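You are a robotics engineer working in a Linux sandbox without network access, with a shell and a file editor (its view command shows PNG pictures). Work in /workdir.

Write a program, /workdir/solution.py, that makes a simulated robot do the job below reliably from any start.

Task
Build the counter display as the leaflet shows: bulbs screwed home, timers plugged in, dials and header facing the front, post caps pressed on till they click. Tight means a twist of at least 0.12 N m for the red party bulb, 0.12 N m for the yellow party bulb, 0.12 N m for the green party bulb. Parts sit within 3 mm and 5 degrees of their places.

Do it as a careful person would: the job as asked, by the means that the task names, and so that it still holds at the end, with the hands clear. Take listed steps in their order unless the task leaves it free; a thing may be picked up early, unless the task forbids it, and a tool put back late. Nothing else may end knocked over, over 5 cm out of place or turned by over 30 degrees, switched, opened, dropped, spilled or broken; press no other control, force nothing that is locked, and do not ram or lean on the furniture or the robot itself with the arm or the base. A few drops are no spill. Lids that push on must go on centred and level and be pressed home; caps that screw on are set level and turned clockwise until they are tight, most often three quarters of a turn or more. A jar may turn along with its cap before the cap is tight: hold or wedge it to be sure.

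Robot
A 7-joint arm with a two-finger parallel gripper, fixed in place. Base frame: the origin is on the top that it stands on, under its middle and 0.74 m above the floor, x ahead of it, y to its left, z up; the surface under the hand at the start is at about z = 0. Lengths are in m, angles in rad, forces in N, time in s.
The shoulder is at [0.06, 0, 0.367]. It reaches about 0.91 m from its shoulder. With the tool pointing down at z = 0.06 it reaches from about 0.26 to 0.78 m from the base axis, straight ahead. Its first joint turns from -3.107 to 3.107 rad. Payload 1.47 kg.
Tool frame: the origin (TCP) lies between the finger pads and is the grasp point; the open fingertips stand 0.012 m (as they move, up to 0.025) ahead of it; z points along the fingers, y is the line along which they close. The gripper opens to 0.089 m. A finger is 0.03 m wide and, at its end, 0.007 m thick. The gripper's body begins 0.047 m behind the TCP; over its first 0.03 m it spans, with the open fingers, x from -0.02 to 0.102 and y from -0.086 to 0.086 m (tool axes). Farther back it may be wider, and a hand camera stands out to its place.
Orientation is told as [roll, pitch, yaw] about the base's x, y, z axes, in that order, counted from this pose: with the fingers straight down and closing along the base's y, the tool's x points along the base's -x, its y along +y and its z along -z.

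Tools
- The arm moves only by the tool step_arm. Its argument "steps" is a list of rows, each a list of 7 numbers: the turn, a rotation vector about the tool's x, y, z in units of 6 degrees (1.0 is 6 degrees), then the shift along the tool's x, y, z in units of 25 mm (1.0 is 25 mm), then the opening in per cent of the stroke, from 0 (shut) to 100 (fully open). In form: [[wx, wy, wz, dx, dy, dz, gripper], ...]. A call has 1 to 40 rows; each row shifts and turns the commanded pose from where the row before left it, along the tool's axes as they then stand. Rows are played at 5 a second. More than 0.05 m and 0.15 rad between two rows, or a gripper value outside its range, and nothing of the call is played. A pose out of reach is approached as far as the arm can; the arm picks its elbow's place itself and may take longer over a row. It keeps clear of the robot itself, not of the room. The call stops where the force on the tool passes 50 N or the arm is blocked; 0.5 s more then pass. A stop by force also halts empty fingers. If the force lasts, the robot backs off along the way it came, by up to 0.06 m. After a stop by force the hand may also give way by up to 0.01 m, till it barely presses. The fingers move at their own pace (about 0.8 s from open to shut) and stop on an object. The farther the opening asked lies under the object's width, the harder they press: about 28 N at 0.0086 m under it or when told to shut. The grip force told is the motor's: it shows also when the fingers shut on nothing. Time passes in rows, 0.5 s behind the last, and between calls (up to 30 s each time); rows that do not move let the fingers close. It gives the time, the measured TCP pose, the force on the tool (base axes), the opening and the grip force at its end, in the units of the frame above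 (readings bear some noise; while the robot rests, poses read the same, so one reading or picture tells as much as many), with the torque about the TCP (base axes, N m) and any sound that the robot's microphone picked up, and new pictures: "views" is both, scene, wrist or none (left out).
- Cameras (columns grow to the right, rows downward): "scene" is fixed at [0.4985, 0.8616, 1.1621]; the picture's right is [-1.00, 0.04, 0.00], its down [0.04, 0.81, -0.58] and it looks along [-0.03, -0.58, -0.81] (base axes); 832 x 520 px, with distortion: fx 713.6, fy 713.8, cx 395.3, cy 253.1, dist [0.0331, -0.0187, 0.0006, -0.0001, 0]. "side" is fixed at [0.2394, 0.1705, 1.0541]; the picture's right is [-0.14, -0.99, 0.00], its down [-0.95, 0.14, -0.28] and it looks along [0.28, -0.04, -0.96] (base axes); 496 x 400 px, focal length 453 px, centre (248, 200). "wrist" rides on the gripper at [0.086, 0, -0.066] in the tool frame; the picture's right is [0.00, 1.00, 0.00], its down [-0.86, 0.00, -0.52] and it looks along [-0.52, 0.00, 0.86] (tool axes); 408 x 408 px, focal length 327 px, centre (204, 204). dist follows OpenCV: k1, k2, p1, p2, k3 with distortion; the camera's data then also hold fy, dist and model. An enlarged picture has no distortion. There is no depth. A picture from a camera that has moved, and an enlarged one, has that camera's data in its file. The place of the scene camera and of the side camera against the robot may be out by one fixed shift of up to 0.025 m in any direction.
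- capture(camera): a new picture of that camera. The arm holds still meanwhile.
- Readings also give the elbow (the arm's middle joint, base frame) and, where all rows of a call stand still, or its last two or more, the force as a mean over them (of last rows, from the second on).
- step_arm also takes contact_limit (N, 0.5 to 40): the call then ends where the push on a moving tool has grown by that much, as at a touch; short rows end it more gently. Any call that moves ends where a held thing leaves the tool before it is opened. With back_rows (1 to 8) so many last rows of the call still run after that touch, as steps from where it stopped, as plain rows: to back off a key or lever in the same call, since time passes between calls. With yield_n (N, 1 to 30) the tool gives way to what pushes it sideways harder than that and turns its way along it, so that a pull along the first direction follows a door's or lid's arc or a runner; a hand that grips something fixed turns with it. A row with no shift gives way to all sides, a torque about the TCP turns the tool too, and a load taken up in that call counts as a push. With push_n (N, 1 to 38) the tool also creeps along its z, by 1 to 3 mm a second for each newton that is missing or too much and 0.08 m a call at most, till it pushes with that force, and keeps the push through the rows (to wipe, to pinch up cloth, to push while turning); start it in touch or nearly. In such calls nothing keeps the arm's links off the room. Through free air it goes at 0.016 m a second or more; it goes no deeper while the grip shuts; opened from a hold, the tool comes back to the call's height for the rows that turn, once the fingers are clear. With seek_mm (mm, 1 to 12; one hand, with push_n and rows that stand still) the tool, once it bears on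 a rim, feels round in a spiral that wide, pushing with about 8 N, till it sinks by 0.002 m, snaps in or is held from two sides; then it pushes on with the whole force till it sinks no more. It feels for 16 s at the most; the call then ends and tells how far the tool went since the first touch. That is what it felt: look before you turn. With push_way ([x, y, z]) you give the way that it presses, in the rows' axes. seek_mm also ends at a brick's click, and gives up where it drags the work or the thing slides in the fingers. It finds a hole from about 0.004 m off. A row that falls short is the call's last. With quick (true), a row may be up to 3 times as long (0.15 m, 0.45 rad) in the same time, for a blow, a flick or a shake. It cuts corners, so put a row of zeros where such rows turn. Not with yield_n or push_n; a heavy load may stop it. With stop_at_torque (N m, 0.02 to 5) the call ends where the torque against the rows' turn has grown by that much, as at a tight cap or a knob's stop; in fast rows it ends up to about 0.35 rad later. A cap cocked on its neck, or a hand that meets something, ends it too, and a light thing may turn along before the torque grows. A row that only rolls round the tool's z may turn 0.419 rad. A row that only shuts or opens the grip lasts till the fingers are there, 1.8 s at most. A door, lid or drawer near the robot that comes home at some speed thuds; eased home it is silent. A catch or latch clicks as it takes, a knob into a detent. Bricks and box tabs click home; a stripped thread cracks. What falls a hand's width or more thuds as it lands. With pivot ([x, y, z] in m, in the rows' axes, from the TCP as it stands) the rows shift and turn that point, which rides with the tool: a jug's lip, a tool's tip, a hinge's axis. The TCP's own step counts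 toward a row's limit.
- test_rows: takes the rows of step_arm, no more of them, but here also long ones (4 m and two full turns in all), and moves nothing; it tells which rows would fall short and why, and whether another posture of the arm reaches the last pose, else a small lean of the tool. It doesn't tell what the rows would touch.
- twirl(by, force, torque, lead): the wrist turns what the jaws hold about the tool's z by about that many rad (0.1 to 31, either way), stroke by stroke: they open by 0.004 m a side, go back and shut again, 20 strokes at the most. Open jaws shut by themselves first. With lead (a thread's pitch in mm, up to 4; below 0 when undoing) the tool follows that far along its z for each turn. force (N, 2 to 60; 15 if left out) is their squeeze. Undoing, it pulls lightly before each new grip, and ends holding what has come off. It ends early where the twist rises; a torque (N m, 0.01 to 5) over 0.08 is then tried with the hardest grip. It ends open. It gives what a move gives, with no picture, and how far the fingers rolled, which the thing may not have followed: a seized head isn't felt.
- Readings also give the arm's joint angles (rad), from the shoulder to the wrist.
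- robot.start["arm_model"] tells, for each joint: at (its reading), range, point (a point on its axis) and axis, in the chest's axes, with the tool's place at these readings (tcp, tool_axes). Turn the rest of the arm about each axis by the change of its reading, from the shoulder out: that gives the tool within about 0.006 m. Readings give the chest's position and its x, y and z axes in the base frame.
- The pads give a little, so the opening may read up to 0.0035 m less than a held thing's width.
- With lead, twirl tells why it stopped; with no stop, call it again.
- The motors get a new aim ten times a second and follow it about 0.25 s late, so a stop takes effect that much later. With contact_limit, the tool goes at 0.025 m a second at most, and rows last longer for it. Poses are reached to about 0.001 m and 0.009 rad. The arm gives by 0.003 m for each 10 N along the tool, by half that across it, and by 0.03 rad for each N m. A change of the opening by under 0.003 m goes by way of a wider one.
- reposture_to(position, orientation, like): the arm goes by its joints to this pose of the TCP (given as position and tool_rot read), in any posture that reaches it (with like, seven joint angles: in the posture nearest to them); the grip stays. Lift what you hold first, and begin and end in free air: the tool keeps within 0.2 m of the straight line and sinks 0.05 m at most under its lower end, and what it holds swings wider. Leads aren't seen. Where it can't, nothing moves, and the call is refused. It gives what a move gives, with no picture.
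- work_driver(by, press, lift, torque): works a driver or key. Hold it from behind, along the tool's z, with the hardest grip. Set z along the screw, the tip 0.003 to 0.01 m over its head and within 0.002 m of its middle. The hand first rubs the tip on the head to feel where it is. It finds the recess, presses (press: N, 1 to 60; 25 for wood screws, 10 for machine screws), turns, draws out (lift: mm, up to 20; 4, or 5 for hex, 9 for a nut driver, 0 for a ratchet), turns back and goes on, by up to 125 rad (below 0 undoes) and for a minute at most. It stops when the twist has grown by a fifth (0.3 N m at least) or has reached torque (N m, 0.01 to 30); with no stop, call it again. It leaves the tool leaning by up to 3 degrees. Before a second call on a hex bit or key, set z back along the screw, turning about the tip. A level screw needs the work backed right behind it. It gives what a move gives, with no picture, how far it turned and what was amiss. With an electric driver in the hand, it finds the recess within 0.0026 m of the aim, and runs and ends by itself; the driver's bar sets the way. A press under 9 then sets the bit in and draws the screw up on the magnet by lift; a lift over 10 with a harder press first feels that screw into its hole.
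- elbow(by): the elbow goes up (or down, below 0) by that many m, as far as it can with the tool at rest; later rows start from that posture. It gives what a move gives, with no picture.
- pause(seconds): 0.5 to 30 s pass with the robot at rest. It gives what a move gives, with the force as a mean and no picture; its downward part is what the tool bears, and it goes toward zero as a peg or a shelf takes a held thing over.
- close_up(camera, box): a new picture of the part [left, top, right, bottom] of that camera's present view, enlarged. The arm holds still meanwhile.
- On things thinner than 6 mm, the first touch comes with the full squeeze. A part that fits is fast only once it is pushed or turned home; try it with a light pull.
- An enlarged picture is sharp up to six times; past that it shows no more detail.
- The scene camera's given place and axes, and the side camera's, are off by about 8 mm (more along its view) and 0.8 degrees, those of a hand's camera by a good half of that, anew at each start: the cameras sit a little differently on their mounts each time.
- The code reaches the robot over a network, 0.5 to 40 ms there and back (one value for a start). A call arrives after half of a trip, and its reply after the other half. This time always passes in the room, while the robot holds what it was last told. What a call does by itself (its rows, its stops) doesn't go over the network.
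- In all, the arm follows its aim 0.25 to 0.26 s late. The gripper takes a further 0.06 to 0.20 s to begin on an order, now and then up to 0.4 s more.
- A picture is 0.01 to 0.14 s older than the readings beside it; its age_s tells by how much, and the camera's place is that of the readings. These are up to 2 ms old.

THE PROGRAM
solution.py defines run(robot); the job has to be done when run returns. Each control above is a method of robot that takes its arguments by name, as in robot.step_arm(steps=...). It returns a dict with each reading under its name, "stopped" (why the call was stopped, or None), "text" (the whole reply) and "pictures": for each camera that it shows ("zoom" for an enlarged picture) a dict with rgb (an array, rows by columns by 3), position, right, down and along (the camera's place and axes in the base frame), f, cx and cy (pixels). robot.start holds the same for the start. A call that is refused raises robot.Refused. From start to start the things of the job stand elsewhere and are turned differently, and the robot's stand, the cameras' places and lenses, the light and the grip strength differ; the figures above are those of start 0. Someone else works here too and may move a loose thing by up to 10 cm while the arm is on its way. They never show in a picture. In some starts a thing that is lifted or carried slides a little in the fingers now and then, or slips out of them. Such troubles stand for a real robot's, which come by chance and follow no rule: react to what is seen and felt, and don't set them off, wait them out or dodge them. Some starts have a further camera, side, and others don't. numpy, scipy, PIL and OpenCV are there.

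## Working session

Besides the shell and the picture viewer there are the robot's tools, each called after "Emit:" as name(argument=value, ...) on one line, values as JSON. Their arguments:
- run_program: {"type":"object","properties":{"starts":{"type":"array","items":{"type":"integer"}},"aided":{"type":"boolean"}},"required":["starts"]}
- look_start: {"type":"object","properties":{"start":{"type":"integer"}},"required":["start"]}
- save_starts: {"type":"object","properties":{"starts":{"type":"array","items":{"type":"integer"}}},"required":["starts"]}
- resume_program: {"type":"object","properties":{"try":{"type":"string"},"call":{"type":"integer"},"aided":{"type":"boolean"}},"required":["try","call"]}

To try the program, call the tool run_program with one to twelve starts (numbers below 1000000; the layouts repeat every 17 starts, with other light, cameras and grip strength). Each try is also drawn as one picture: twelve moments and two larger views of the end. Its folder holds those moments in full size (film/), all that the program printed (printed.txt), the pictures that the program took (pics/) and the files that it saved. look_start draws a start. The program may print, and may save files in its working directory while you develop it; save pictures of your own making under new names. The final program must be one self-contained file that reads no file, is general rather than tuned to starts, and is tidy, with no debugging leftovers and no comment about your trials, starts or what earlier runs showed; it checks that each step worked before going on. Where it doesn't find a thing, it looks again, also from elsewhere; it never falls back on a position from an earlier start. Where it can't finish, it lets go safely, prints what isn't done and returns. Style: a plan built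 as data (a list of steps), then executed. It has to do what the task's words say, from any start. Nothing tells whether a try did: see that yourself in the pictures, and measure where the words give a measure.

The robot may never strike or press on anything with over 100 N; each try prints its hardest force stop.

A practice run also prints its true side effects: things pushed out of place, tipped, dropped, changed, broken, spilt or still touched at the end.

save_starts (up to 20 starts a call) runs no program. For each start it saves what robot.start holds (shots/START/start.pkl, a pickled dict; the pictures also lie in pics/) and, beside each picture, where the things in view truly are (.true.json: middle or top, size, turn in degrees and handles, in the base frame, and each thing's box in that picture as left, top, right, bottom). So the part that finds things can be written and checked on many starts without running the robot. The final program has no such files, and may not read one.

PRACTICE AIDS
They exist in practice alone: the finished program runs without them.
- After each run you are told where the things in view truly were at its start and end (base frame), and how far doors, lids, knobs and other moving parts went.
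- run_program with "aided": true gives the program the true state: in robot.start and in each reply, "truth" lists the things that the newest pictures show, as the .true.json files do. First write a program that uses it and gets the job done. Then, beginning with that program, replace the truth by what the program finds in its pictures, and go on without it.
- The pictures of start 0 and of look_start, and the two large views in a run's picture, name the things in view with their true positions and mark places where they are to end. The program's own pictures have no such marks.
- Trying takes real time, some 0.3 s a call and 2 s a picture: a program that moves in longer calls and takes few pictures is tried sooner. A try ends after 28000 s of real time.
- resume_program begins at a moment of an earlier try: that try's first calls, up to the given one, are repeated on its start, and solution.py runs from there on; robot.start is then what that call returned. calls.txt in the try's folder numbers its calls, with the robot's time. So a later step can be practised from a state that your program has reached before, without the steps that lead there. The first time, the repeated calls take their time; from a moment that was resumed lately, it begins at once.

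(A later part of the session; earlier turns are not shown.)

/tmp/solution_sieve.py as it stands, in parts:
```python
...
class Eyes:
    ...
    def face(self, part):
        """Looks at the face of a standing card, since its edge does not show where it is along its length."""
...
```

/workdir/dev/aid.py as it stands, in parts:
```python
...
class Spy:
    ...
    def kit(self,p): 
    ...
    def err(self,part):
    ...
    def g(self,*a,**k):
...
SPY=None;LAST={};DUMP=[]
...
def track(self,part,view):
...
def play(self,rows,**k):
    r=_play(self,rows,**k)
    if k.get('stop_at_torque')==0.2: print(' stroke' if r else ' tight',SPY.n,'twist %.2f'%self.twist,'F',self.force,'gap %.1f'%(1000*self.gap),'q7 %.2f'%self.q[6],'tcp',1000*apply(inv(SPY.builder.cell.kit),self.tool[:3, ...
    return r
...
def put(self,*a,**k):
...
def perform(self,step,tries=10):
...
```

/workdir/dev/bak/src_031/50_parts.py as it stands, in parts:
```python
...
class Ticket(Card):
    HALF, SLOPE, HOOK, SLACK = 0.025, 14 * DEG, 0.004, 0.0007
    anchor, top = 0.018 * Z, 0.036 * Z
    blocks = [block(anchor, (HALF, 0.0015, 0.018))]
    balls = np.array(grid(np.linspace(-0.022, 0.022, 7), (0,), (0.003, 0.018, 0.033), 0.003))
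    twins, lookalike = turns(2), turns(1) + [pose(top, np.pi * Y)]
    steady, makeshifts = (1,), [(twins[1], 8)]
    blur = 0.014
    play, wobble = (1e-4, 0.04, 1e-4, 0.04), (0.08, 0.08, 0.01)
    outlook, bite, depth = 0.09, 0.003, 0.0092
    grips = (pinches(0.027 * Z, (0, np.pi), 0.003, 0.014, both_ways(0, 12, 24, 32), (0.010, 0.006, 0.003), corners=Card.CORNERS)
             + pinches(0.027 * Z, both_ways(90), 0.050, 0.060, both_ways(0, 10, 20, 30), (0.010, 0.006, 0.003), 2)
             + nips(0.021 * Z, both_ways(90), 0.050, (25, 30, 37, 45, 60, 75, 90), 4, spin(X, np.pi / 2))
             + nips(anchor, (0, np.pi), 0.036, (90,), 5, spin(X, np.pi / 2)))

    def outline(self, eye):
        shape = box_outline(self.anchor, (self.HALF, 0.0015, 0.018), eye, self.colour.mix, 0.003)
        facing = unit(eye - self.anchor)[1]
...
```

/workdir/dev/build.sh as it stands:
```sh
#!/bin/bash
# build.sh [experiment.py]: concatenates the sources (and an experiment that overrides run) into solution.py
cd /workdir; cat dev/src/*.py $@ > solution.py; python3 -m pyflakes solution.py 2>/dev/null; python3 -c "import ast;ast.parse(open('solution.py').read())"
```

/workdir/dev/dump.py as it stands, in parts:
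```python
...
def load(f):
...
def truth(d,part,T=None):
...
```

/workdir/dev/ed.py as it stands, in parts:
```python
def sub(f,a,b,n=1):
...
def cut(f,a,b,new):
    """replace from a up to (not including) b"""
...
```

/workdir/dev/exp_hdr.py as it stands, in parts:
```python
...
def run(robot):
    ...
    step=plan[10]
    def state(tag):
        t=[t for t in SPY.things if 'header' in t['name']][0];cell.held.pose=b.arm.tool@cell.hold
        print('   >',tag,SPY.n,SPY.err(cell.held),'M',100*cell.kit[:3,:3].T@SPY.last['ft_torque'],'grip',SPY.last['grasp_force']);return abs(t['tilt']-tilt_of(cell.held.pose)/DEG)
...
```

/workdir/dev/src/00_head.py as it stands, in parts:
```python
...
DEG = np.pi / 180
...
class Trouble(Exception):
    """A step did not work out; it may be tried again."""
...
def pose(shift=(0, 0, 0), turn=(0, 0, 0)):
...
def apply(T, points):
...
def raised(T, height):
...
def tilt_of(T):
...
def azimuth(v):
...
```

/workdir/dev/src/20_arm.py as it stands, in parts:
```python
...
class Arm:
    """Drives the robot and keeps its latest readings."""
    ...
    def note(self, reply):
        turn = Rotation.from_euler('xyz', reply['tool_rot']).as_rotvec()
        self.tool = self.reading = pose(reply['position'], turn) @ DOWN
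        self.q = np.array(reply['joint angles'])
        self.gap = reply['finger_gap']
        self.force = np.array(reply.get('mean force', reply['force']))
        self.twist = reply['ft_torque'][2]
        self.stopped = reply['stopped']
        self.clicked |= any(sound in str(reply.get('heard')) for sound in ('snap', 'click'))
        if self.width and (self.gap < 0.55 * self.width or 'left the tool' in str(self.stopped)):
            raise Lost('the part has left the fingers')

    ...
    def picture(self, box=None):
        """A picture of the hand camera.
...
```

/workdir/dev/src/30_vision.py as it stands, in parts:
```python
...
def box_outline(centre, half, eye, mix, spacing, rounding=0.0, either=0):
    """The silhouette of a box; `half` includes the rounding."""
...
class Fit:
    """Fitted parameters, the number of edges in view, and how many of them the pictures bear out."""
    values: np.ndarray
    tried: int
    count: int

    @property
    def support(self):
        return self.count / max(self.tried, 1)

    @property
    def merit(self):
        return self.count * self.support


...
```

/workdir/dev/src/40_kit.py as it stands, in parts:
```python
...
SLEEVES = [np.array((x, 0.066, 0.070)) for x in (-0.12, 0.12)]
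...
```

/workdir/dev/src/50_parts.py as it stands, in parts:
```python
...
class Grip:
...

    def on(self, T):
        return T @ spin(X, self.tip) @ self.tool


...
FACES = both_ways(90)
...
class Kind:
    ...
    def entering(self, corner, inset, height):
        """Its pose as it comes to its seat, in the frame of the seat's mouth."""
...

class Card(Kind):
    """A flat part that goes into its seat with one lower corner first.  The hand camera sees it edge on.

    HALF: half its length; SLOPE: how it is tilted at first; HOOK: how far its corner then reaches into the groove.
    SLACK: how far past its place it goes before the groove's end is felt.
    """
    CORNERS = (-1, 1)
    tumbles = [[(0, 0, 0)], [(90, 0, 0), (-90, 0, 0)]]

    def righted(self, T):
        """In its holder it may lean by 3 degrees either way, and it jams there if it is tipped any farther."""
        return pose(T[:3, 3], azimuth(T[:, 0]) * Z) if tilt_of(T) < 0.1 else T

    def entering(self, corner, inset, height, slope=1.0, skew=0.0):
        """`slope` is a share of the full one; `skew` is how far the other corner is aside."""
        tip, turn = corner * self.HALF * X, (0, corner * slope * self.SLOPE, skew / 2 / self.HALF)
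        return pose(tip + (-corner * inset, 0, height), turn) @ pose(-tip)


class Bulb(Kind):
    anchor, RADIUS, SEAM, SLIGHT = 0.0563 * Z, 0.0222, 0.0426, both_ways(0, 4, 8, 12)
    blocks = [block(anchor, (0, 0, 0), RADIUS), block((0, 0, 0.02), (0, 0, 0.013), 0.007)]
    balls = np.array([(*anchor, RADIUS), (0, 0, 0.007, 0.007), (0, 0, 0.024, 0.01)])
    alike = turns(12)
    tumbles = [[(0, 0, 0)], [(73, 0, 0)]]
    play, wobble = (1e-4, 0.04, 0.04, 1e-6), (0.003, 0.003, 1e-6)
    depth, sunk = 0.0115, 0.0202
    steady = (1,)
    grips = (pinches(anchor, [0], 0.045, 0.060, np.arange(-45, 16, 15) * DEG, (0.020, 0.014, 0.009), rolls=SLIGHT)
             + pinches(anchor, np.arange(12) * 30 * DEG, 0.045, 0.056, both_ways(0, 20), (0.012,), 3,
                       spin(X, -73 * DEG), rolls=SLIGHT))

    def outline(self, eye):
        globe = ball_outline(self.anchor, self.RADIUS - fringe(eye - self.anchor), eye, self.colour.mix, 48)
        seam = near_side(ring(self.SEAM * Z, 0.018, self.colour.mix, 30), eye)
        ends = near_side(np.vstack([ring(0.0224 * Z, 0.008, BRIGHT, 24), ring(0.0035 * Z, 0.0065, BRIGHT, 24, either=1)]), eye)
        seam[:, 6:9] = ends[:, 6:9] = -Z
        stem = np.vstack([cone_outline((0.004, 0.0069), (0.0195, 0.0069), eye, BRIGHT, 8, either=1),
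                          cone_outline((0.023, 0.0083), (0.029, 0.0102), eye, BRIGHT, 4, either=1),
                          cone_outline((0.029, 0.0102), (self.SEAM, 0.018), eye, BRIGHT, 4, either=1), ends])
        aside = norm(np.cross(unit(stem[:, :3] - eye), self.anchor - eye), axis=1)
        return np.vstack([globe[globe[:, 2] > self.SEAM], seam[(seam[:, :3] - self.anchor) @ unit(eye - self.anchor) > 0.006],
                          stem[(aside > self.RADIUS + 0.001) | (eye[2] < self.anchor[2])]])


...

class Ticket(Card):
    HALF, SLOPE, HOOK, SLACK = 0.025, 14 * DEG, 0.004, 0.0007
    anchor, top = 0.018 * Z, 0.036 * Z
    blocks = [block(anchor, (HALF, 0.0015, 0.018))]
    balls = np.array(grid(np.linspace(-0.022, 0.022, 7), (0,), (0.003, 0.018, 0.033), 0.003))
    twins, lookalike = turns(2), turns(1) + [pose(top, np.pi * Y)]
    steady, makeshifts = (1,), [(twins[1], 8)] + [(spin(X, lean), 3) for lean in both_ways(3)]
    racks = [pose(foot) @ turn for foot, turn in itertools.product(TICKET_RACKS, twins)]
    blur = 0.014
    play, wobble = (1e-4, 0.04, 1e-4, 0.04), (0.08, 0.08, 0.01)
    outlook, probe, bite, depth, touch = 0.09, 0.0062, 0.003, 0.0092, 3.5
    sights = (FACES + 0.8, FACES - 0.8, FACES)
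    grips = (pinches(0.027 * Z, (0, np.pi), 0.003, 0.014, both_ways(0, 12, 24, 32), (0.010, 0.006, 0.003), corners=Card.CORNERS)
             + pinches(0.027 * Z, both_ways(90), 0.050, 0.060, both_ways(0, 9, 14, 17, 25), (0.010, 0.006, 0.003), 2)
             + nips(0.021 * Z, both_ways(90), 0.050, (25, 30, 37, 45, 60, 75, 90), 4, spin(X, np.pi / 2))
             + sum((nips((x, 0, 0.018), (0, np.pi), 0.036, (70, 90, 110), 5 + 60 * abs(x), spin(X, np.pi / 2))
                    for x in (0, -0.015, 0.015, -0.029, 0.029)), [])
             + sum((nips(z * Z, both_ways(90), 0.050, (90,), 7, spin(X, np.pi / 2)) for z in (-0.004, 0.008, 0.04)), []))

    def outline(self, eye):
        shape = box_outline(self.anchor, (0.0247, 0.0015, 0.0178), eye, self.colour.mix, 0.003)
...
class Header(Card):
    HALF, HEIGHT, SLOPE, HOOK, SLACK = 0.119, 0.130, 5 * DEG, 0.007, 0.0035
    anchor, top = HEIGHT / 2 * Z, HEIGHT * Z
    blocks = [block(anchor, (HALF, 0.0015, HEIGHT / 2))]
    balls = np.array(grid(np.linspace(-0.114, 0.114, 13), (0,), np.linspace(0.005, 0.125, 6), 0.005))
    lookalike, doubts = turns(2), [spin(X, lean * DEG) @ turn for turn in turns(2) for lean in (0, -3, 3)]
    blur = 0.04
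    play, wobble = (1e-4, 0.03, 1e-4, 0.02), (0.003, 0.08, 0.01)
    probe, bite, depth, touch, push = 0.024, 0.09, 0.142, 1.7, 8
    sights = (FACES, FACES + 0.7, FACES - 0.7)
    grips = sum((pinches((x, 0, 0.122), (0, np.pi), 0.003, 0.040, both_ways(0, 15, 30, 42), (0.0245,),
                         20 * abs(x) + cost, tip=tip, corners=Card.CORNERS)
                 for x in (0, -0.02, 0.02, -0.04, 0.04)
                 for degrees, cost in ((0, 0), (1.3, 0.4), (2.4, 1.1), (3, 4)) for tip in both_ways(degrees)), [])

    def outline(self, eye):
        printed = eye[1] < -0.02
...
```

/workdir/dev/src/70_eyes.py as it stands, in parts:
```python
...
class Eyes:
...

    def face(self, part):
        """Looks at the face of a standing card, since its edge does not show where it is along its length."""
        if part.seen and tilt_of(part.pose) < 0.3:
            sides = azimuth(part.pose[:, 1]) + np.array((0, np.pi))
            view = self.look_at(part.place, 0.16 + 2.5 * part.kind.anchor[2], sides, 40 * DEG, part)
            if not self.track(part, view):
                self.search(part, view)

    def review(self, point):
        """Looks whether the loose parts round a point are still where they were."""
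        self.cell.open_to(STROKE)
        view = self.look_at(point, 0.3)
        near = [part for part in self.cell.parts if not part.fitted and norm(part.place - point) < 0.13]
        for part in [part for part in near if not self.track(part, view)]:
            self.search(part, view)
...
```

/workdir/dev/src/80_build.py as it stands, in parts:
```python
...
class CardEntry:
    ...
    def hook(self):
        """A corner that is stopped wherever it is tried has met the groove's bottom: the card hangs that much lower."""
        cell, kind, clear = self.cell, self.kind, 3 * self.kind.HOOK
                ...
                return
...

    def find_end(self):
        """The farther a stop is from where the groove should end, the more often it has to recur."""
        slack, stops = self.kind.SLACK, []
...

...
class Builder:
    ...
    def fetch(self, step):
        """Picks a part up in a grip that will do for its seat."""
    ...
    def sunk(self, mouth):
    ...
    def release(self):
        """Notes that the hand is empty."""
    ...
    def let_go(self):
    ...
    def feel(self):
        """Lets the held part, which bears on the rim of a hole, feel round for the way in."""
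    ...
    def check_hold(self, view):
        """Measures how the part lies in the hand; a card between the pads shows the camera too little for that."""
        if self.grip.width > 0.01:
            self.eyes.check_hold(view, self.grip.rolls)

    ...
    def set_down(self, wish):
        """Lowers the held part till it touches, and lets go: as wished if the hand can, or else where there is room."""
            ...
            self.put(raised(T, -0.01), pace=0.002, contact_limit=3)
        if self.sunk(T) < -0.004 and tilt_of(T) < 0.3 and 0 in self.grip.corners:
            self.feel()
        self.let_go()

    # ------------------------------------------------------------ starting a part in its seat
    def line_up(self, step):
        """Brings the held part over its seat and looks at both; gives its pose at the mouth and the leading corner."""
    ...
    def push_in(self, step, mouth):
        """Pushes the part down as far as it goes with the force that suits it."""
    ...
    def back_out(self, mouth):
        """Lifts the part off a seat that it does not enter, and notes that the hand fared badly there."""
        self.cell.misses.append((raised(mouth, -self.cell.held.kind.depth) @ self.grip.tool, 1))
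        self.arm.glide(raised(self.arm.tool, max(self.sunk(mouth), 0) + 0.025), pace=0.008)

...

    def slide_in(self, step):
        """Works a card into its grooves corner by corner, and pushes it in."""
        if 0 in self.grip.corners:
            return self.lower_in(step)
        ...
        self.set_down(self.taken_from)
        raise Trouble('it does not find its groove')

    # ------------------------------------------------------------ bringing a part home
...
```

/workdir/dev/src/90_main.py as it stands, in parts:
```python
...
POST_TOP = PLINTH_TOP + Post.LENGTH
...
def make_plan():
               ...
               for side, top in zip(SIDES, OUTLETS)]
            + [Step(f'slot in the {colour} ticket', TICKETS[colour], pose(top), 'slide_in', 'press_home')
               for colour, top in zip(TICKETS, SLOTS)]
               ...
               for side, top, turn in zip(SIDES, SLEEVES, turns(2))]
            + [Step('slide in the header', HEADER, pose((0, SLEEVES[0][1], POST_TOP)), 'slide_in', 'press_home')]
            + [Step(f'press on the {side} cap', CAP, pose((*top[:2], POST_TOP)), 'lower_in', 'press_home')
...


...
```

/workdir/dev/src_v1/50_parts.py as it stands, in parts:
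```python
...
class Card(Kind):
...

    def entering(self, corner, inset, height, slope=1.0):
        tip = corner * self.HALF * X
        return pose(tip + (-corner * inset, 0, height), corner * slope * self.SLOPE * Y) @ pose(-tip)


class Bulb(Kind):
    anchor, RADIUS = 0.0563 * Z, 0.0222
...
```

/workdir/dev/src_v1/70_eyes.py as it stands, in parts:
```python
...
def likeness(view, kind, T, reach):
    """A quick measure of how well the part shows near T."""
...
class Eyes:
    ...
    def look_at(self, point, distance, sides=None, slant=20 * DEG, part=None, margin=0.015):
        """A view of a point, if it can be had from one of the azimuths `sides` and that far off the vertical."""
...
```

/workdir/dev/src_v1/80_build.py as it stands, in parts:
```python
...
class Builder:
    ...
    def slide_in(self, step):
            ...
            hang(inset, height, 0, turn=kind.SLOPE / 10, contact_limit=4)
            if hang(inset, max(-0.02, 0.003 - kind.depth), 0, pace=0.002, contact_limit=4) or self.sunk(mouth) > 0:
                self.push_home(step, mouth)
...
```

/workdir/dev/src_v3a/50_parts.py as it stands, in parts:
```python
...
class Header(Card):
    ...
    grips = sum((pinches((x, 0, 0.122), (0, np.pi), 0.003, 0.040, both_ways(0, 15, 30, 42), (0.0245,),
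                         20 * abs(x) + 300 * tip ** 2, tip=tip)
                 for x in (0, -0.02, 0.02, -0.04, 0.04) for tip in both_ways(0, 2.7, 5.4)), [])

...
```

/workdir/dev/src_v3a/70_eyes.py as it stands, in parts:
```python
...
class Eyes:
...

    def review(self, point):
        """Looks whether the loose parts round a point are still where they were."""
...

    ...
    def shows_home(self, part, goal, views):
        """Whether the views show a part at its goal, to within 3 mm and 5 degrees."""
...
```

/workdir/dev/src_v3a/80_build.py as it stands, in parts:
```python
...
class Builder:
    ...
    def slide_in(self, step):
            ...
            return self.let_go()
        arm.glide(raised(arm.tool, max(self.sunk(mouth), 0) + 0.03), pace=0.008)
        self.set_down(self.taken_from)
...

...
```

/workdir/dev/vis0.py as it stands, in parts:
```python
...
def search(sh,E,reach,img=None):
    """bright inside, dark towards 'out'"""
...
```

```bash
cd /workdir/dev; cp bak/src_037/80_build.py src/80_build.py; cat > /tmp/e2.py <<'EOF'
from ed import *
# the ticket keeps the corner-first entry; the header goes in level
cut('5','class Card(Kind):','class Bulb(Kind):','''class Card(Kind):
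    """A flat part, which the hand camera sees edge on when it is held."""
    tumbles = [[(0, 0, 0)], [(90, 0, 0), (-90, 0, 0)]]

    def righted(self, T):
        """In its holder it may lean by 3 degrees either way, and it jams there if it is tipped any farther."""
        return pose(T[:3, 3], azimuth(T[:, 0]) * Z) if tilt_of(T) < 0.1 else T


''')
sub('5','''class Ticket(Card):
    HALF, SLOPE, HOOK, SLACK = 0.025, 14 * DEG, 0.004, 0.0007
''','''class Ticket(Card):
    """Pinched flat, it goes into its slot with one lower corner first.

    HALF: half its length; SLOPE: how it is tilted at first; HOOK: how far its corner then reaches into the slot.
    SLACK: how far past its place it goes before the slot's end is felt.
    """
    HALF, SLOPE, HOOK, SLACK = 0.025, 14 * DEG, 0.004, 0.0007
''')
sub('5','(0.010, 0.006, 0.003), corners=Card.CORNERS)','(0.010, 0.006, 0.003), corners=(-1, 1))')
sub('5',', tip=tip, corners=Card.CORNERS)',', tip=tip)')
sub('5','''    def outline(self, eye):
        shape = box_outline(self.anchor, (0.0247''','''    def entering(self, corner, inset, height, slope=1.0):
        tip = corner * self.HALF * X
        return pose(tip + (-corner * inset, 0, height), corner * slope * self.SLOPE * Y) @ pose(-tip)

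    def outline(self, eye):
        shape = box_outline(self.anchor, (0.0247''')
sub('5','outlook, probe, bite, depth, touch = 0.09, 0.0062, 0.003, 0.0092, 3.5','outlook, bite, depth = 0.09, 0.003, 0.0092')
sub('5','    HALF, HEIGHT, SLOPE, HOOK, SLACK = 0.119, 0.130, 5 * DEG, 0.007, 0.0035','    HALF, HEIGHT = 0.119, 0.130')
sub('5','    probe, bite, depth, touch, push = 0.024, 0.09, 0.142, 1.7, 8','    outlook, probe, bite, depth, push = 0.035, 0.015, 0.09, 0.142, 8')
sub('9',"pose((0, SLEEVES[0][1], POST_TOP)), 'slide_in'","pose((0, SLEEVES[0][1], POST_TOP)), 'ease_in'")
sub('9',"pose(top), 'slide_in'","pose(top), 'hook_in'")
sub('2',"        self.twist = reply['ft_torque'][2]\n","        self.torque = np.array(reply['ft_torque'])\n")
sub('aid','self.twist','self.torque[2]')
sub('8','''    def slide_in(self, step):
        """Hooks one lower corner of a card into its groove, brings it up to the groove's end, levels it and lowers it."""
''','''    def ease_in(self, step):
        """Lowers the header level into both grooves.

        A corner that catches would turn it in the fingers, so it goes in short steps, and aside if it starts to twist.
        """
        arm, kind = self.arm, step.kind
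        mouth, idle, top, away = self.line_up(step)[0], arm.torque, 0.024, 0

        def twist():
            return (arm.torque - idle) @ mouth[:3, 1]

        for x, y in ((0, 0), (1, 0), (0, 1), (0, -1), (2, 0), (1, 1), (1, -1), (-1, 0), (3, 0)):
            if all(self.put(mouth @ pose((0.003 * x * away, 0.0025 * y, height)), contact_limit=kind.touch)
                   and abs(twist()) < 0.12 for height in np.arange(top, -kind.probe, -0.002)):
                self.push_in(step, mouth)
                break
            away = away or np.copysign(1, twist())
            arm.glide(raised(arm.tool, 0.007))
            top = -self.sunk(mouth)
        if self.sunk(mouth) > kind.bite:
            step.state = 'home'
            return self.let_go()
        self.back_out(mouth)
        self.set_down(self.taken_from)
        raise Trouble('it does not find its grooves')

    def hook_in(self, step):
        """Hooks one lower corner of a ticket into its slot, brings it up to the slot's end, levels it and lowers it."""
''')
sub('8','from where the groove should end','from where the slot should end')
sub('8',"has met the groove's bottom: the card hangs","has met the slot's bottom: the ticket hangs")
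sub('8','max(-0.02, 0.003 - kind.depth)','0.003 - kind.depth')
sub('8',"raise Trouble('it does not find its groove')\n","raise Trouble('it does not find its slot')\n")
sub('8','''tilt_of(T) < 0.3 and 0 in self.grip.corners:
            self.feel()
        self.let_go()
''','''tilt_of(T) < 0.3 and not self.grip.is_flat:
            self.feel()
        self.let_go()
        part.pose = raised(part.pose, T[2, 3] - part.pose[2, 3])
''')
sub('8','''        if self.grip.width > 0.01:''','''        if not self.grip.is_flat:''')
sub('5','''    def on(self, T):''','''    @property
    def is_flat(self):
        return self.width < 0.01

    def on(self, T):''')
sub('8','max(self.sunk(mouth), 0) + 0.025)','max(self.sunk(mouth), 0) + 0.03)')
cut('7','    def face(self, part):','    def review(','''    def face(self, part):
        """Looks at the face of a standing card, since its edge does not show where it is along its length."""
        if tilt_of(part.pose) > 0.3:
            return
        kind, believed = part.kind, part.pose
        view = self.look_at(part.place, 0.16 + 2.5 * kind.anchor[2], azimuth(believed[:, 0]) + FACES, 40 * DEG, part)
        if not self.track(part, view):
            part.pose = max((believed @ pose(share * kind.HALF * X) for share in np.linspace(-1, 1, 25)),
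                            key=lambda T: likeness(view, kind, T, 0.006))
        if not (part.seen or self.track(part, view)):
            part.pose = believed
            self.search(part, view)

''')
EOF
PYTHONPATH=. python3 /tmp/e2.py
python3 - <<'EOF'
s=open('exp_hdr.py').read()
s=s[:s.index('    def state(tag)')]+'''    class Done(Exception): pass
    _line=Builder.line_up;_push=Builder.push_in
    def stop(self,step,mouth): raise Done()
    def state(tag):
        b.arm.picture();t=[t for t in SPY.things if 'header' in t['name']][0];cell.held.pose=b.arm.tool@cell.hold
        print('   >',tag,SPY.n,SPY.err(cell.held),'foot',1000*apply(inv(cell.kit),cell.held.pose[:3,3]),'M',100*cell.kit[:3,:3].T@SPY.last['ft_torque']);return abs(t['tilt']-tilt_of(cell.held.pose)/DEG)
    _glide=Arm.glide
    def glide(self,*g,**k):
        if cell.held and abs(g[-1][2,3]-self.tool[2,3]-.007)<1e-6: state('caught')
        _glide(self,*g,**k)
    Arm.glide=glide
    for dx,dy,dyaw in ((0,0,0),(2,0,0),(-2,2,0),(4.5,0,0),(-7,0,0),(0,4.5,0),(0,0,4),(-4,-4,0)):
        Builder.line_up=lambda self,step:(_line(self,step)[0]@pose((dx*.001,dy*.001,0),dyaw*.001/.119*Z),0);Builder.push_in=stop
        try:
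            if not cell.held: b.fetch(step)
            print('TRY',dx,dy,dyaw)
            b.ease_in(step)
        except Done:
            bad=state('in');b.arm.glide(raised(b.arm.tool,.05),pace=.008)
            if bad>1.5 or dx==-7: b.set_down(b.taken_from@pose(.04*X*(dx==-7)));cell.parts[10].pose=b.taken_from
        except Lost as t: print('LOST');b.release();break
        except Trouble as t: print('TROUBLE',t)
    Builder.line_up,Builder.push_in=_line,_push
    b.perform(step,3)
    print(' '*2900)
'''
open('exp_hdr.py','w').write(s)
EOF
cd ..; bash dev/build.sh dev/aid.py dev/exp_hdr.py
```

```text
(no output)
```

Emit:
resume_program(try="037_start113", call=368, aided=true)

```text
start 113: the program ran to its end; ended at 1125 s after 452 calls; force stops 0; side effects: none; picture: runs/041_start113/film.png
truly, at the start (base frame, m): grooved post middle [0.658, 0.254, 0.098], turned -135.0 degrees; grooved post middle [0.729, 0.183, 0.098], turned -135.0 degrees; header board middle [0.75, 0.261, 0.074], turned -45.0 degrees; red price ticket middle [0.662, 0.137, 0.027], turned -135.0 degrees; yellow price ticket middle [0.711, 0.088, 0.027], turned -135.0 degrees; green price ticket middle [0.612, 0.187, 0.027], turned -135.0 degrees; post cap middle [0.595, 0.296, 0.018], turned -135.0 degrees; post cap middle [0.545, 0.247, 0.018], turned -135.0 degrees; red party bulb middle [0.347, -0.241, 0.048], turned -135.0 degrees; yellow party bulb middle [0.22, -0.114, 0.048], turned -135.0 degrees; green party bulb middle [0.294, -0.16, 0.048], turned 15.0 degrees; dial timer middle [0.163, -0.22, 0.04], turned -135.0 degrees; dial timer middle [0.255, -0.314, 0.038], turned 140.0 degrees; display plinth middle [0.407, 0.045, 0.04], turned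 -135.0 degrees; display kit board middle [0.457, -0.004, 0.019], turned -135.0 degrees; shipping label middle [0.784, 0.44, 0.075], turned -135.0 degrees
truly, at the end (base frame, m): grooved post middle [0.538, 0.084, 0.124], turned -135.0 degrees; grooved post middle [0.369, -0.086, 0.124], turned 45.0 degrees; header board middle [0.452, -0.001, 0.135], turned -135.0 degrees; red price ticket middle [0.41, 0.143, 0.053], turned -135.0 degrees; yellow price ticket middle [0.359, 0.092, 0.053], turned -135.0 degrees; green price ticket middle [0.309, 0.041, 0.053], turned -135.0 degrees; post cap middle [0.595, 0.296, 0.018], turned -135.0 degrees; post cap middle [0.545, 0.247, 0.018], turned -135.0 degrees; red party bulb middle [0.461, 0.093, 0.083], turned -73.0 degrees; yellow party bulb middle [0.41, 0.042, 0.083], turned -103.0 degrees; green party bulb middle [0.359, -0.009, 0.083], turned 48.0 degrees; dial timer middle [0.496, 0.167, 0.066], turned -135.0 degrees; dial timer middle [0.287, -0.043, 0.066], turned -135.0 degrees; display leaflet middle [0.647, -0.195, 0.133], turned -135.0 degrees; display kit board middle [0.457, -0.004, 0.019], turned -135.0 degrees; display plinth middle [0.406, 0.045, 0.04], turned -135.0 degrees
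```

```bash
cd /workdir; head -90 runs/041_start113/printed.txt | cut -c1-170
```

```text
 spot 2 header board True err [-0.9 -0.2  0.1] yaw 0 tilt 0.3/0 sup 1.00 n 90
 choose 4  lean 15 seat 15 roll 1 w 3 
 spot 8 header board True err [ 0.  -0.2 -0. ] yaw 0 tilt 0.0/0 sup 0.77 n 47
TRY 0 0 0
  plinth [-0.5 -0.3] sup 1.00 n 43
   > in 35 err [-0.1 -0.8 -0.1] yaw 0 tilt 0.3/1 foot [  1.8  64.8 198.9] M [-1.4  0.   0. ]
TRY 2 0 0
  plinth [ 0.7 -0.3] sup 1.00 n 45
   > caught 53 err [ 0.  -0.4 -0.4] yaw 1 tilt 0.3/1 foot [  4.   65.8 210.6] M [  2.1 -20.5   0. ]
   > in 65 err [ 0.1 -1.  -0.3] yaw 0 tilt 0.3/0 foot [  1.1  65.5 197.7] M [0. 0. 2.]
TRY -2 2 0
   > in 89 err [-0.2 -0.5 -0.3] yaw 0 tilt 0.1/0 foot [ -1.6  67.6 198.7] M [ 0.   1.4 -2. ]
TRY 4.5 0 0
   > caught 107 err [-0.1 -0.3 -0.3] yaw 0 tilt 0.3/0 foot [  5.3  64.9 210.7] M [ -2.9 -18.4   0. ]
   > caught 114 err [ 0.5 -0.6 -0.5] yaw 0 tilt 0.5/1 foot [  2.7  65.3 210.5] M [  0.6 -29.    1. ]
   > caught 121 err [-0.9 -0.8 -0.1] yaw 0 tilt 0.4/1 foot [  6.4  66.9 208.9] M [  4.1 -42.4   3. ]
  touch 126 foot [  5.8  63.6 209.2] goal [  4.5  63.5 207.1] F [ 0.4 -0.4  0.9] M [  0.7 -12.   -1. ] 
   > caught 127 err [-0.7 -0.4 -0.6] yaw 0 tilt 0.4/1 foot [  6.5  62.8 209.4] M [  0.7 -12.   -1. ]
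   > in 139 err [-0.4 -0.6 -0.5] yaw 0 tilt 0.1/1 foot [ -1.4  65.  198.5] M [ 0.7 -0.7 -1. ]
TRY -7 0 0
   > caught 156 err [-0.2 -0.5 -1. ] yaw 0 tilt 0.1/1 foot [ -7.3  65.6 213. ] M [-7.   9.9  3. ]
   > in 170 err [-0.7 -1.1 -0.1] yaw 0 tilt 0.1/1 foot [ -3.4  65.1 196.9] M [-0.7 -2.1  2. ]
  touch 176 foot [-396.1  129.2    8.6] goal [-395.   131.7   -1. ] F [-1.7  1.   0.3] M [ -7.1 -11.3 -10. ] 
 spot 181 header board False err [  2.1 -39.1  -0. ] yaw 0 tilt 1.3/0 sup 0.51 n 46
 spot 181 header board True err [ 0.1 -0.4 -0.1] yaw 0 tilt 0.2/0 sup 1.00 n 88
 choose 183  lean 30 seat 30 roll 0 w 3 
 spot 187 header board True err [ 0.4 -0.4 -0. ] yaw 0 tilt 0.0/0 sup 0.93 n 26
TRY 0 4.5 0
   > caught 208 err [ 0.5 -1.  -0.3] yaw 0 tilt 0.1/0 foot [ -0.6  70.2 211.7] M [ 5.  34.6 -0. ]
  touch 214 foot [  2.5  70.9 211.5] goal [  3.   70.5 208.6] F [0.3 0.7 0.1] M [-1.4  2.8 -1. ] 
   > caught 215 err [ 0.1 -0.9 -0.2] yaw 0 tilt 0.1/0 foot [  3.3  70.4 211.8] M [-1.4  2.8 -1. ]
  touch 222 foot [  0.6  73.2 211.4] goal [  0.   73.  208.4] F [ 0.6 -0.  -0.4] M [ 0.7 -0.7  1. ] 
   > caught 223 err [ 0.5 -0.8 -0.2] yaw 0 tilt 0.1/0 foot [  1.6  72.6 211.8] M [ 0.7 -0.7  1. ]
   > in 236 err [ 0.1 -1.2 -0.4] yaw 0 tilt 0.4/1 foot [  1.5  67.6 197.6] M [ 0.7 -0.7 -2. ]
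TRY 0 0 4
  touch 253 foot [  0.1  66.3 211.5] goal [  0.  66. 210.] F [-0.  -0.3 -0.4] M [ 1.4 -0.   1. ] 
   > caught 254 err [ 0.2 -0.6 -0.2] yaw 0 tilt 0.2/0 foot [  1.2  65.8 211.8] M [ 1.4 -0.   1. ]
  touch 260 foot [ -3.7  66.5 211.4] goal [ -3.   65.9 209.7] F [ 0.4 -0.6  0.4] M [-1.4  8.5  3. ] 
   > caught 261 err [ 0.1 -0.3 -0.4] yaw 0 tilt 0.2/0 foot [ -3.   65.7 211.6] M [-1.4  8.5  3. ]
   > caught 269 err [ 0.3 -0.9 -0.3] yaw 0 tilt 0.4/1 foot [  1.9  68.1 210.7] M [  6.3 -40.3   2. ]
   > caught 275 err [ 0.3 -1.  -0.6] yaw 0 tilt 0.6/1 foot [ -1.3  63.  210.4] M [-3.4 40.3  1. ]
  touch 280 foot [ -6.5  65.3 211.6] goal [ -6.   65.8 209.3] F [0.9 0.5 0.1] M [0.  7.1 3. ] 
   > caught 281 err [ 0.1 -0.9 -0.3] yaw 0 tilt 0.2/0 foot [ -5.7  65.1 211.6] M [0.  7.1 3. ]
   > caught 288 err [-0.1 -0.4 -0.4] yaw 0 tilt 0.2/0 foot [ -2.4  67.7 211.6] M [ -1.5 -18.4   2. ]
   > caught 295 err [ 0.5 -0.5 -0.6] yaw 0 tilt 0.5/1 foot [ -2.4  62.3 210.3] M [-0.6 27.6  2. ]
  touch 301 foot [  3.2  66.4 211.6] goal [  3.   66.1 207.9] F [ 0.3 -0.1  0.7] M [-0.7  2.1  1. ] 
   > caught 302 err [-0.2 -0.3 -0.3] yaw 0 tilt 0.1/0 foot [  4.   65.8 211.7] M [-0.7  2.1  1. ]
   > caught 309 err [ 0.2 -1.  -0. ] yaw 0 tilt 0.1/0 foot [ -8.7  65.2 211. ] M [ 2.2 14.8  7. ]
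  ~slide 312 step_arm header board [-2.2 -0.3  5.5] tilt 1
  touch 316 foot [-396.2  131.9   16.8] goal [-395.7  130.2   -1. ] F [-1.  -1.  -0.1] M [-3.5 -3.5  3. ] 
TROUBLE it does not find its grooves
 spot 321 header board True err [-0.7 -0.6 -0. ] yaw 0 tilt 0.3/0 sup 0.99 n 87
 choose 323  lean 30 seat 30 roll 0 w 3 
 spot 327 header board True err [-0.3 -0.6 -0. ] yaw 0 tilt 0.2/0 sup 0.86 n 65
TRY -4 -4 0
  touch 347 foot [ -4.6  62.4 212.3] goal [ -4.  62. 210.] F [0.2 0.5 0.4] M [-0.  -2.8 -1. ] 
   > caught 348 err [ 0.3 -0.4  0.5] yaw 0 tilt 0.4/0 foot [ -3.9  61.9 212.5] M [-0.  -2.8 -1. ]
   > caught 355 err [ 0.  -0.1  0.3] yaw 0 tilt 0.6/1 foot [ -7.8  61.4 211.3] M [-2.8 26.9 -2. ]
  touch 360 foot [ -4.9  64.2 211.4] goal [ -4.   64.5 210.2] F [ 0.2 -0.2  1.5] M [ 2.1  9.2 -2. ] 
   > caught 361 err [-0.1 -0.7  0.6] yaw 0 tilt 0.2/0 foot [ -4.1  63.3 211.6] M [ 2.1  9.2 -2. ]
   > caught 367 err [-0.2 -0.6  0.8] yaw 0 tilt 0.2/0 foot [ -3.1  58.4 212.7] M [  0.7 -14.9  -3. ]
  touch 373 foot [-10.1  61.3 211.7] goal [-10.   62.  209.7] F [-0.2 -0.1 -0.8] M [ 1.4  5.7 -1. ] 
   > caught 374 err [ 0.3 -0.5  1. ] yaw 0 tilt 0.2/0 foot [ -9.3  60.9 212. ] M [ 1.4  5.7 -1. ]
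   > caught 381 err [-0.2  0.1 -0. ] yaw 0 tilt 0.5/1 foot [ -8.   64.6 211. ] M [ 2.2 23.3 -1. ]
   > caught 388 err [ 0.4 -0.8  0.1] yaw 0 tilt 0.5/1 foot [ -8.1  59.  211.1] M [-2.8 26.9 -2. ]
  touch 393 foot [ -1.   61.4 212.5] goal [ -1.   62.  210.2] F [-0.7 -0.1  0.1] M [ -5.  -10.6  -1. ] 
   > caught 394 err [-0.1 -0.9  0.6] yaw 0 tilt 0.3/0 foot [ -0.   61.  212.6] M [ -5.  -10.6  -1. ]
  touch 400 foot [-13.7  62.7 211.3] goal [-13.   62.  210.9] F [ 0.8  0.6 -0.8] M [-0.7  3.5  1. ] 
   > caught 401 err [ 0.7 -0.7  0.9] yaw 0 tilt 0.2/0 foot [-12.9  62.1 211.9] M [-0.7  3.5  1. ]
  ~slide 403 step_arm header board [3.9 0.4 2.2] tilt 2
  touch 408 foot [-394.2  132.2   17.8] goal [-395.8  132.2   -1. ] F [-1.5 -0.4  0. ] M [-0.7 13.4 -0. ] 
  ~moved 409 step_arm t=1071 header board [-395.  130.   79.] -> [-395.  128.   74.] yaw -45.0 -45.0 tilt 0 tcp [-394.   92.  141.]
TROUBLE it does not find its grooves
== slide in the header call 410 t=1072
 spot 413 header board True err [-0.2 -0.7 -0. ] yaw 0 tilt 0.3/0 sup 0.99 n 88
 choose 415  lean 15 seat 15 roll 1 w 3 
 spot 419 header board True err [-0.2 -0.7 -0. ] yaw 0 tilt 0.4/0 sup 0.76 n 44
 sunk 447 142.0 of 142.0
 confirm 452 True views 1 0.24 err [-0.4  0.6  0.6] yaw 0 tilt 0.4/0 true off [ 0.2 -0.2 -0. ] sup 0.56 n 31
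                                                                                                                                                                          
```

```bash
cd /workdir/dev; export OMP_NUM_THREADS=1; cat > /tmp/e3.py <<'EOF'
from ed import *
sub('8',"mouth, idle, top, away = self.line_up(step)[0], arm.torque, 0.024, 0","mouth, idle, top, twists = self.line_up(step)[0], arm.torque, 0.024, 0")
sub('8',"""            if all(self.put(mouth @ pose((0.003 * x * away, 0.0025 * y, height)), contact_limit=kind.touch)
                   and abs(twist()) < 0.12 for height in np.arange(top, -kind.probe, -0.002)):
""","""            aim = mouth @ pose((x * np.copysign(0.003, twists), y * 0.0025, 0))
            if all(self.put(raised(aim, height), contact_limit=kind.touch) and abs(twist()) < 0.12
                   for height in np.arange(top, -kind.probe, -0.002)):
""")
sub('8',"            away = away or np.copysign(1, twist())\n","            twists += twist()\n")
EOF
PYTHONPATH=. python3 /tmp/e3.py; cd ..; bash dev/build.sh; cd dev; time N=3 python3 t_reg.py confirm bulb,timer,ticket,post,header,cap '03[1-7]'; cat > t_tmp.py <<'EOF'
from dump import *
from multiprocessing import Pool
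def one(f):
    d,eyes,views,part=load(f);kind=part.kind;t,G=truth(d,part)
    if t['tilt']>3: return None
    out=[]
    for turn in kind.lookalike[1:]:
        part.pose=goal=G@turn
        out.append(int(eyes.shows_home(part,goal,views[:1])))
    return f.split('runs/')[1][:-4],out,[int(apply(inv(G@turn),views[0].pose[:3,3])[0]>.1) for turn in kind.lookalike[1:4]]
for pat in ('[89]','[34]','10','1[12]'):
    fs=sorted(glob.glob('/workdir/runs/03[37]_start*/d*_confirm%s.pkl'%pat))
    with Pool(2) as p: R=[r for r in p.map(one,fs) if r]
    print(pat,len(R),'wrongly accepted',np.sum([r[1] for r in R],0))
    if pat=='[89]': print(' when the supposed groove faces the camera',np.sum([np.multiply(r[1][:3],r[2]) for r in R],0),'of',np.sum([r[2] for r in R],0))
EOF
python3 t_tmp.py
```

```text
## bulb 89 fails 0 mean [-0.04  0.19  0.4 ] xy50/90 [0.76 1.19] z50/90 [0.41 0.92] tilt50/90 [0.29 0.49] sup5/25/50 [0.76 0.84 0.88]
   037:115:0109_confirm0 True [-0.4  0.2  2.3] dtilt 0.3/0 sup 0.87 n 60 views 1 mis 0.94
   037:115:0469_confirm2 True [ 0.7 -1.8  1. ] dtilt 0.6/0 sup 0.87 n 58 views 1 mis 0.56
   037:115:0467_confirm1 True [ 0.3 -1.7  1.1] dtilt 0.6/0 sup 0.90 n 60 views 1 mis 0.60
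## timer 58 fails 0 mean [-0.08 -0.15  0.34] xy50/90 [0.66 1.36] z50/90 [0.36 0.84] tilt50/90 [0.67 1.2 ] sup5/25/50 [0.37 0.44 0.47]
   037:115:0247_confirm3 True [-0.5 -1.4  0.8] dtilt 1.5/0 sup 0.41 n 42 views 1 mis 0.52
   033:82:0214_confirm4 True [1.6 0.2 0.8] dtilt 1.0/0 sup 0.47 n 47 views 1 mis 0.37
   037:106:0208_confirm3 True [-0.2 -1.4  1.3] dtilt 0.8/0 sup 0.47 n 48 views 1 mis 0.49
## ticket 123 fails 2 mean [ 0.08 -0.04  0.76] xy50/90 [0.69 1.31] z50/90 [0.77 1.4 ] tilt50/90 [0.9  1.67] sup5/25/50 [0.8  0.88 0.93]
   037:114:0288_confirm5 False [-0.1  1.   0.9] dtilt 0.2/7 sup 0.53 n 106 views 3 mis 1.45
   037:114:0274_confirm5 False [0.  0.7 0.6] dtilt 0.2/7 sup 0.52 n 104 views 3 mis 1.44
   033:69:0435_confirm7 True [0.  0.6 2. ] dtilt 3.7/0 sup 0.72 n 48 views 1 mis 0.88
## post 58 fails 2 mean [-0.01 -0.09 -0.89] xy50/90 [0.72 1.2 ] z50/90 [0.63 1.65] tilt50/90 [0.18 0.3 ] sup5/25/50 [0.54 0.59 0.63]
   034:92:0097_confirm8 False [-0.9  0.1  0.3] dtilt 0.3/0 sup 0.88 n 44 views 1 mis 35.93
   037:108:0448_confirm9 False [ 0.   0.1 -0.8] dtilt 0.1/0 sup 0.59 n 41 views 1 mis 35.90
   037:115:0483_confirm9 True [ 0.5 -0.8 -8.7] dtilt 0.5/0 sup 0.47 n 21 views 1 mis 0.35
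## header 26 fails 0 mean [ 0.02 -0.48  0.73] xy50/90 [1.27 1.91] z50/90 [0.7  1.45] tilt50/90 [0.26 0.58] sup5/25/50 [0.4  0.54 0.56]
   031:65:0557_confirm10 True [ 1.  -1.6  1.7] dtilt 0.6/0 sup 0.40 n 23 views 1 mis 0.60
   033:70:0407_confirm10 True [ 1.5 -1.4  1.5] dtilt 0.4/0 sup 0.47 n 26 views 1 mis 0.52
   031:55:0393_confirm10 True [0.1 0.9 1.7] dtilt 1.3/0 sup 0.46 n 25 views 1 mis 0.75
## cap 60 fails 2 mean [-0.12 -0.04  0.04] xy50/90 [0.75 1.31] z50/90 [0.36 0.82] tilt50/90 [0.65 1.7 ] sup5/25/50 [0.47 0.57 0.61]
   031:64:0567_confirm12 False [0.6 0.3 0. ] dtilt 0.0/0 sup 0.00 n 0 views 3 mis 0.00
   031:64:0691_confirm12 False [ 0.2 -0.4  0. ] dtilt 0.0/0 sup 0.00 n 0 views 3 mis 0.00
   037:115:0458_confirm12 True [-0.2 -1.5 -2.8] dtilt 1.8/0 sup 0.64 n 47 views 1 mis 0.38
[89] 40 wrongly accepted [4 2 3 0 0 0 0]
 when the supposed groove faces the camera [0 0 0] of [13 21 20]
[34] 42 wrongly accepted [0 0 0]
10 19 wrongly accepted [0]
1[12] 41 wrongly accepted [0]
real	0m10.337s
user	0m18.181s
sys	0m0.728s
```

```bash
cd /workdir; awk 'length>120 {print FILENAME":"FNR": "$0}' dev/src/*.py | sed 's#dev/src/##'; python3 - <<'EOF'
import ast,re
s=open('/workdir/solution.py').read();t=ast.parse(s)
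names=set()
for n in ast.walk(t):
    if isinstance(n,(ast.FunctionDef,ast.ClassDef)): names.add(n.name)
    if isinstance(n,ast.Assign):
        for x in ast.walk(n):
            if isinstance(x,ast.Name) and isinstance(x.ctx,ast.Store): names.add(x.id)
            if isinstance(x,ast.Attribute) and isinstance(x.ctx,ast.Store): names.add(x.attr)
print('used once:',[n for n in names if len(re.findall(r'\b'+n+r'\b',s))<2])
EOF
```

```text
10_kin.py:168:         return 2 * stretch ** 2 + folded ** 2 + 2 * rolled ** 2 + straight ** 2 + 0.2 * q[:, 2] ** 2 + 0.1 * q[:, 4] ** 2
30_vision.py:256:             weights = good / noise ** 2 / (1 + ((miss + slopes @ step) / softness / (noise + 0.2 * reach / metres)) ** 2)
50_parts.py:1: # ---------------------------------------------------------------- the parts; each has its origin in the middle of its foot
50_parts.py:186:         ends = near_side(np.vstack([ring(0.0224 * Z, 0.008, BRIGHT, 24), ring(0.0035 * Z, 0.0065, BRIGHT, 24, either=1)]), eye)
50_parts.py:192:         return np.vstack([globe[globe[:, 2] > self.SEAM], seam[(seam[:, :3] - self.anchor) @ unit(eye - self.anchor) > 0.006],
50_parts.py:217:              + pinches((0, 0.024, 0.035), (0, np.pi), 0.0326, 0.050, both_ways(0, 15, 30, 45, 60, 75, 90), (0.004, -0.002),
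50_parts.py:252:     grips = (pinches(0.027 * Z, (0, np.pi), 0.003, 0.014, both_ways(0, 12, 24, 32), (0.010, 0.006, 0.003), corners=(-1, 1))
50_parts.py:257:              + sum((nips(z * Z, both_ways(90), 0.050, (90,), 7, spin(X, np.pi / 2)) for z in (-0.004, 0.008, 0.04)), []))
50_parts.py:294:              + sum((pinches((0.0885 + z) * Z, QUARTERS, 0.016, 0.028, both_ways(65, 90, 115), (0.005, 0.001), 1 + 30 * abs(z))
60_cell.py:54:         spots = apply(self.board, np.array(grid(np.arange(-0.36, 0.37, 0.02), np.arange(-0.04, 0.19, 0.02), [0.02], 0))[:, :3])
70_eyes.py:103:         """Random poses round a point: a quarter rest on the level, the others are turned any way and may be above it."""
70_eyes.py:189:         """A view of a point: if it can be had, from that distance, one of those azimuths and that far off the vertical."""
70_eyes.py:462:             views, kind.outline, guess, (0.0001, 0.0001, 0.006), kind.wobble, (0.004, 0.003, 0.002, 0.0012, 0.0007, 0.0005)))
80_build.py:101:         """What each grip costs on each short way of the part (n, m, 4, 4), at whose first pose the hand comes or goes."""
80_build.py:115:         """The ways to seat a part (its pose at the mouth, its leading corner, its way out of the seat), and their costs."""
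80_build.py:140:         return [(cost + row.min(), part, T, grip, ways[row.argmin()][2][0]) for (cost, T, grip), row in zip(takings, costs)]
80_build.py:147:             seatings = np.minimum(seatings, self.FROM_RACK + self.rate_grips(part, kind.grips, self.lifts(racks)).min(1))
80_build.py:164:         """The ways to put a part down: the most that it costs to go on from there, its pose at a spot, and the spots."""
used once: ['run']
```

```bash
cd /workdir; cat dev/src/00_head.py | head -50
```

```text
"""Builds the counter display: bulbs, timers, tickets, posts, header and caps.

The kit frame has its origin on the table under the plinth's middle, x to the right as seen from the front,
y to the back and z up.  Poses are 4 x 4 matrices; lengths are in m, angles in rad, forces in N.
"""
import contextlib
import itertools
from dataclasses import dataclass, replace

import cv2
import numpy as np
from numpy.linalg import inv, norm
from scipy.ndimage import gaussian_filter1d
from scipy.spatial.transform import Rotation

DEG = np.pi / 180
QUARTERS = np.arange(4) * 90 * DEG
X, Y, Z = np.eye(3)


class Trouble(Exception):
    """A step did not work out; it may be tried again."""


class Lost(Trouble):
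    """The part has left the fingers."""


# ---------------------------------------------------------------- poses

def pose(shift=(0, 0, 0), turn=(0, 0, 0)):
    T = np.eye(4)
    T[:3, :3] = Rotation.from_rotvec(turn).as_matrix()
    T[:3, 3] = shift
    return T


def spin(axis, angle):
    return pose(turn=np.multiply(axis, angle))


def turn_of(T):
    return Rotation.from_matrix(T[..., :3, :3]).as_rotvec()


def apply(T, points):
    return np.asarray(points) @ T[:3, :3].T + T[:3, 3]


def unit(v):
```

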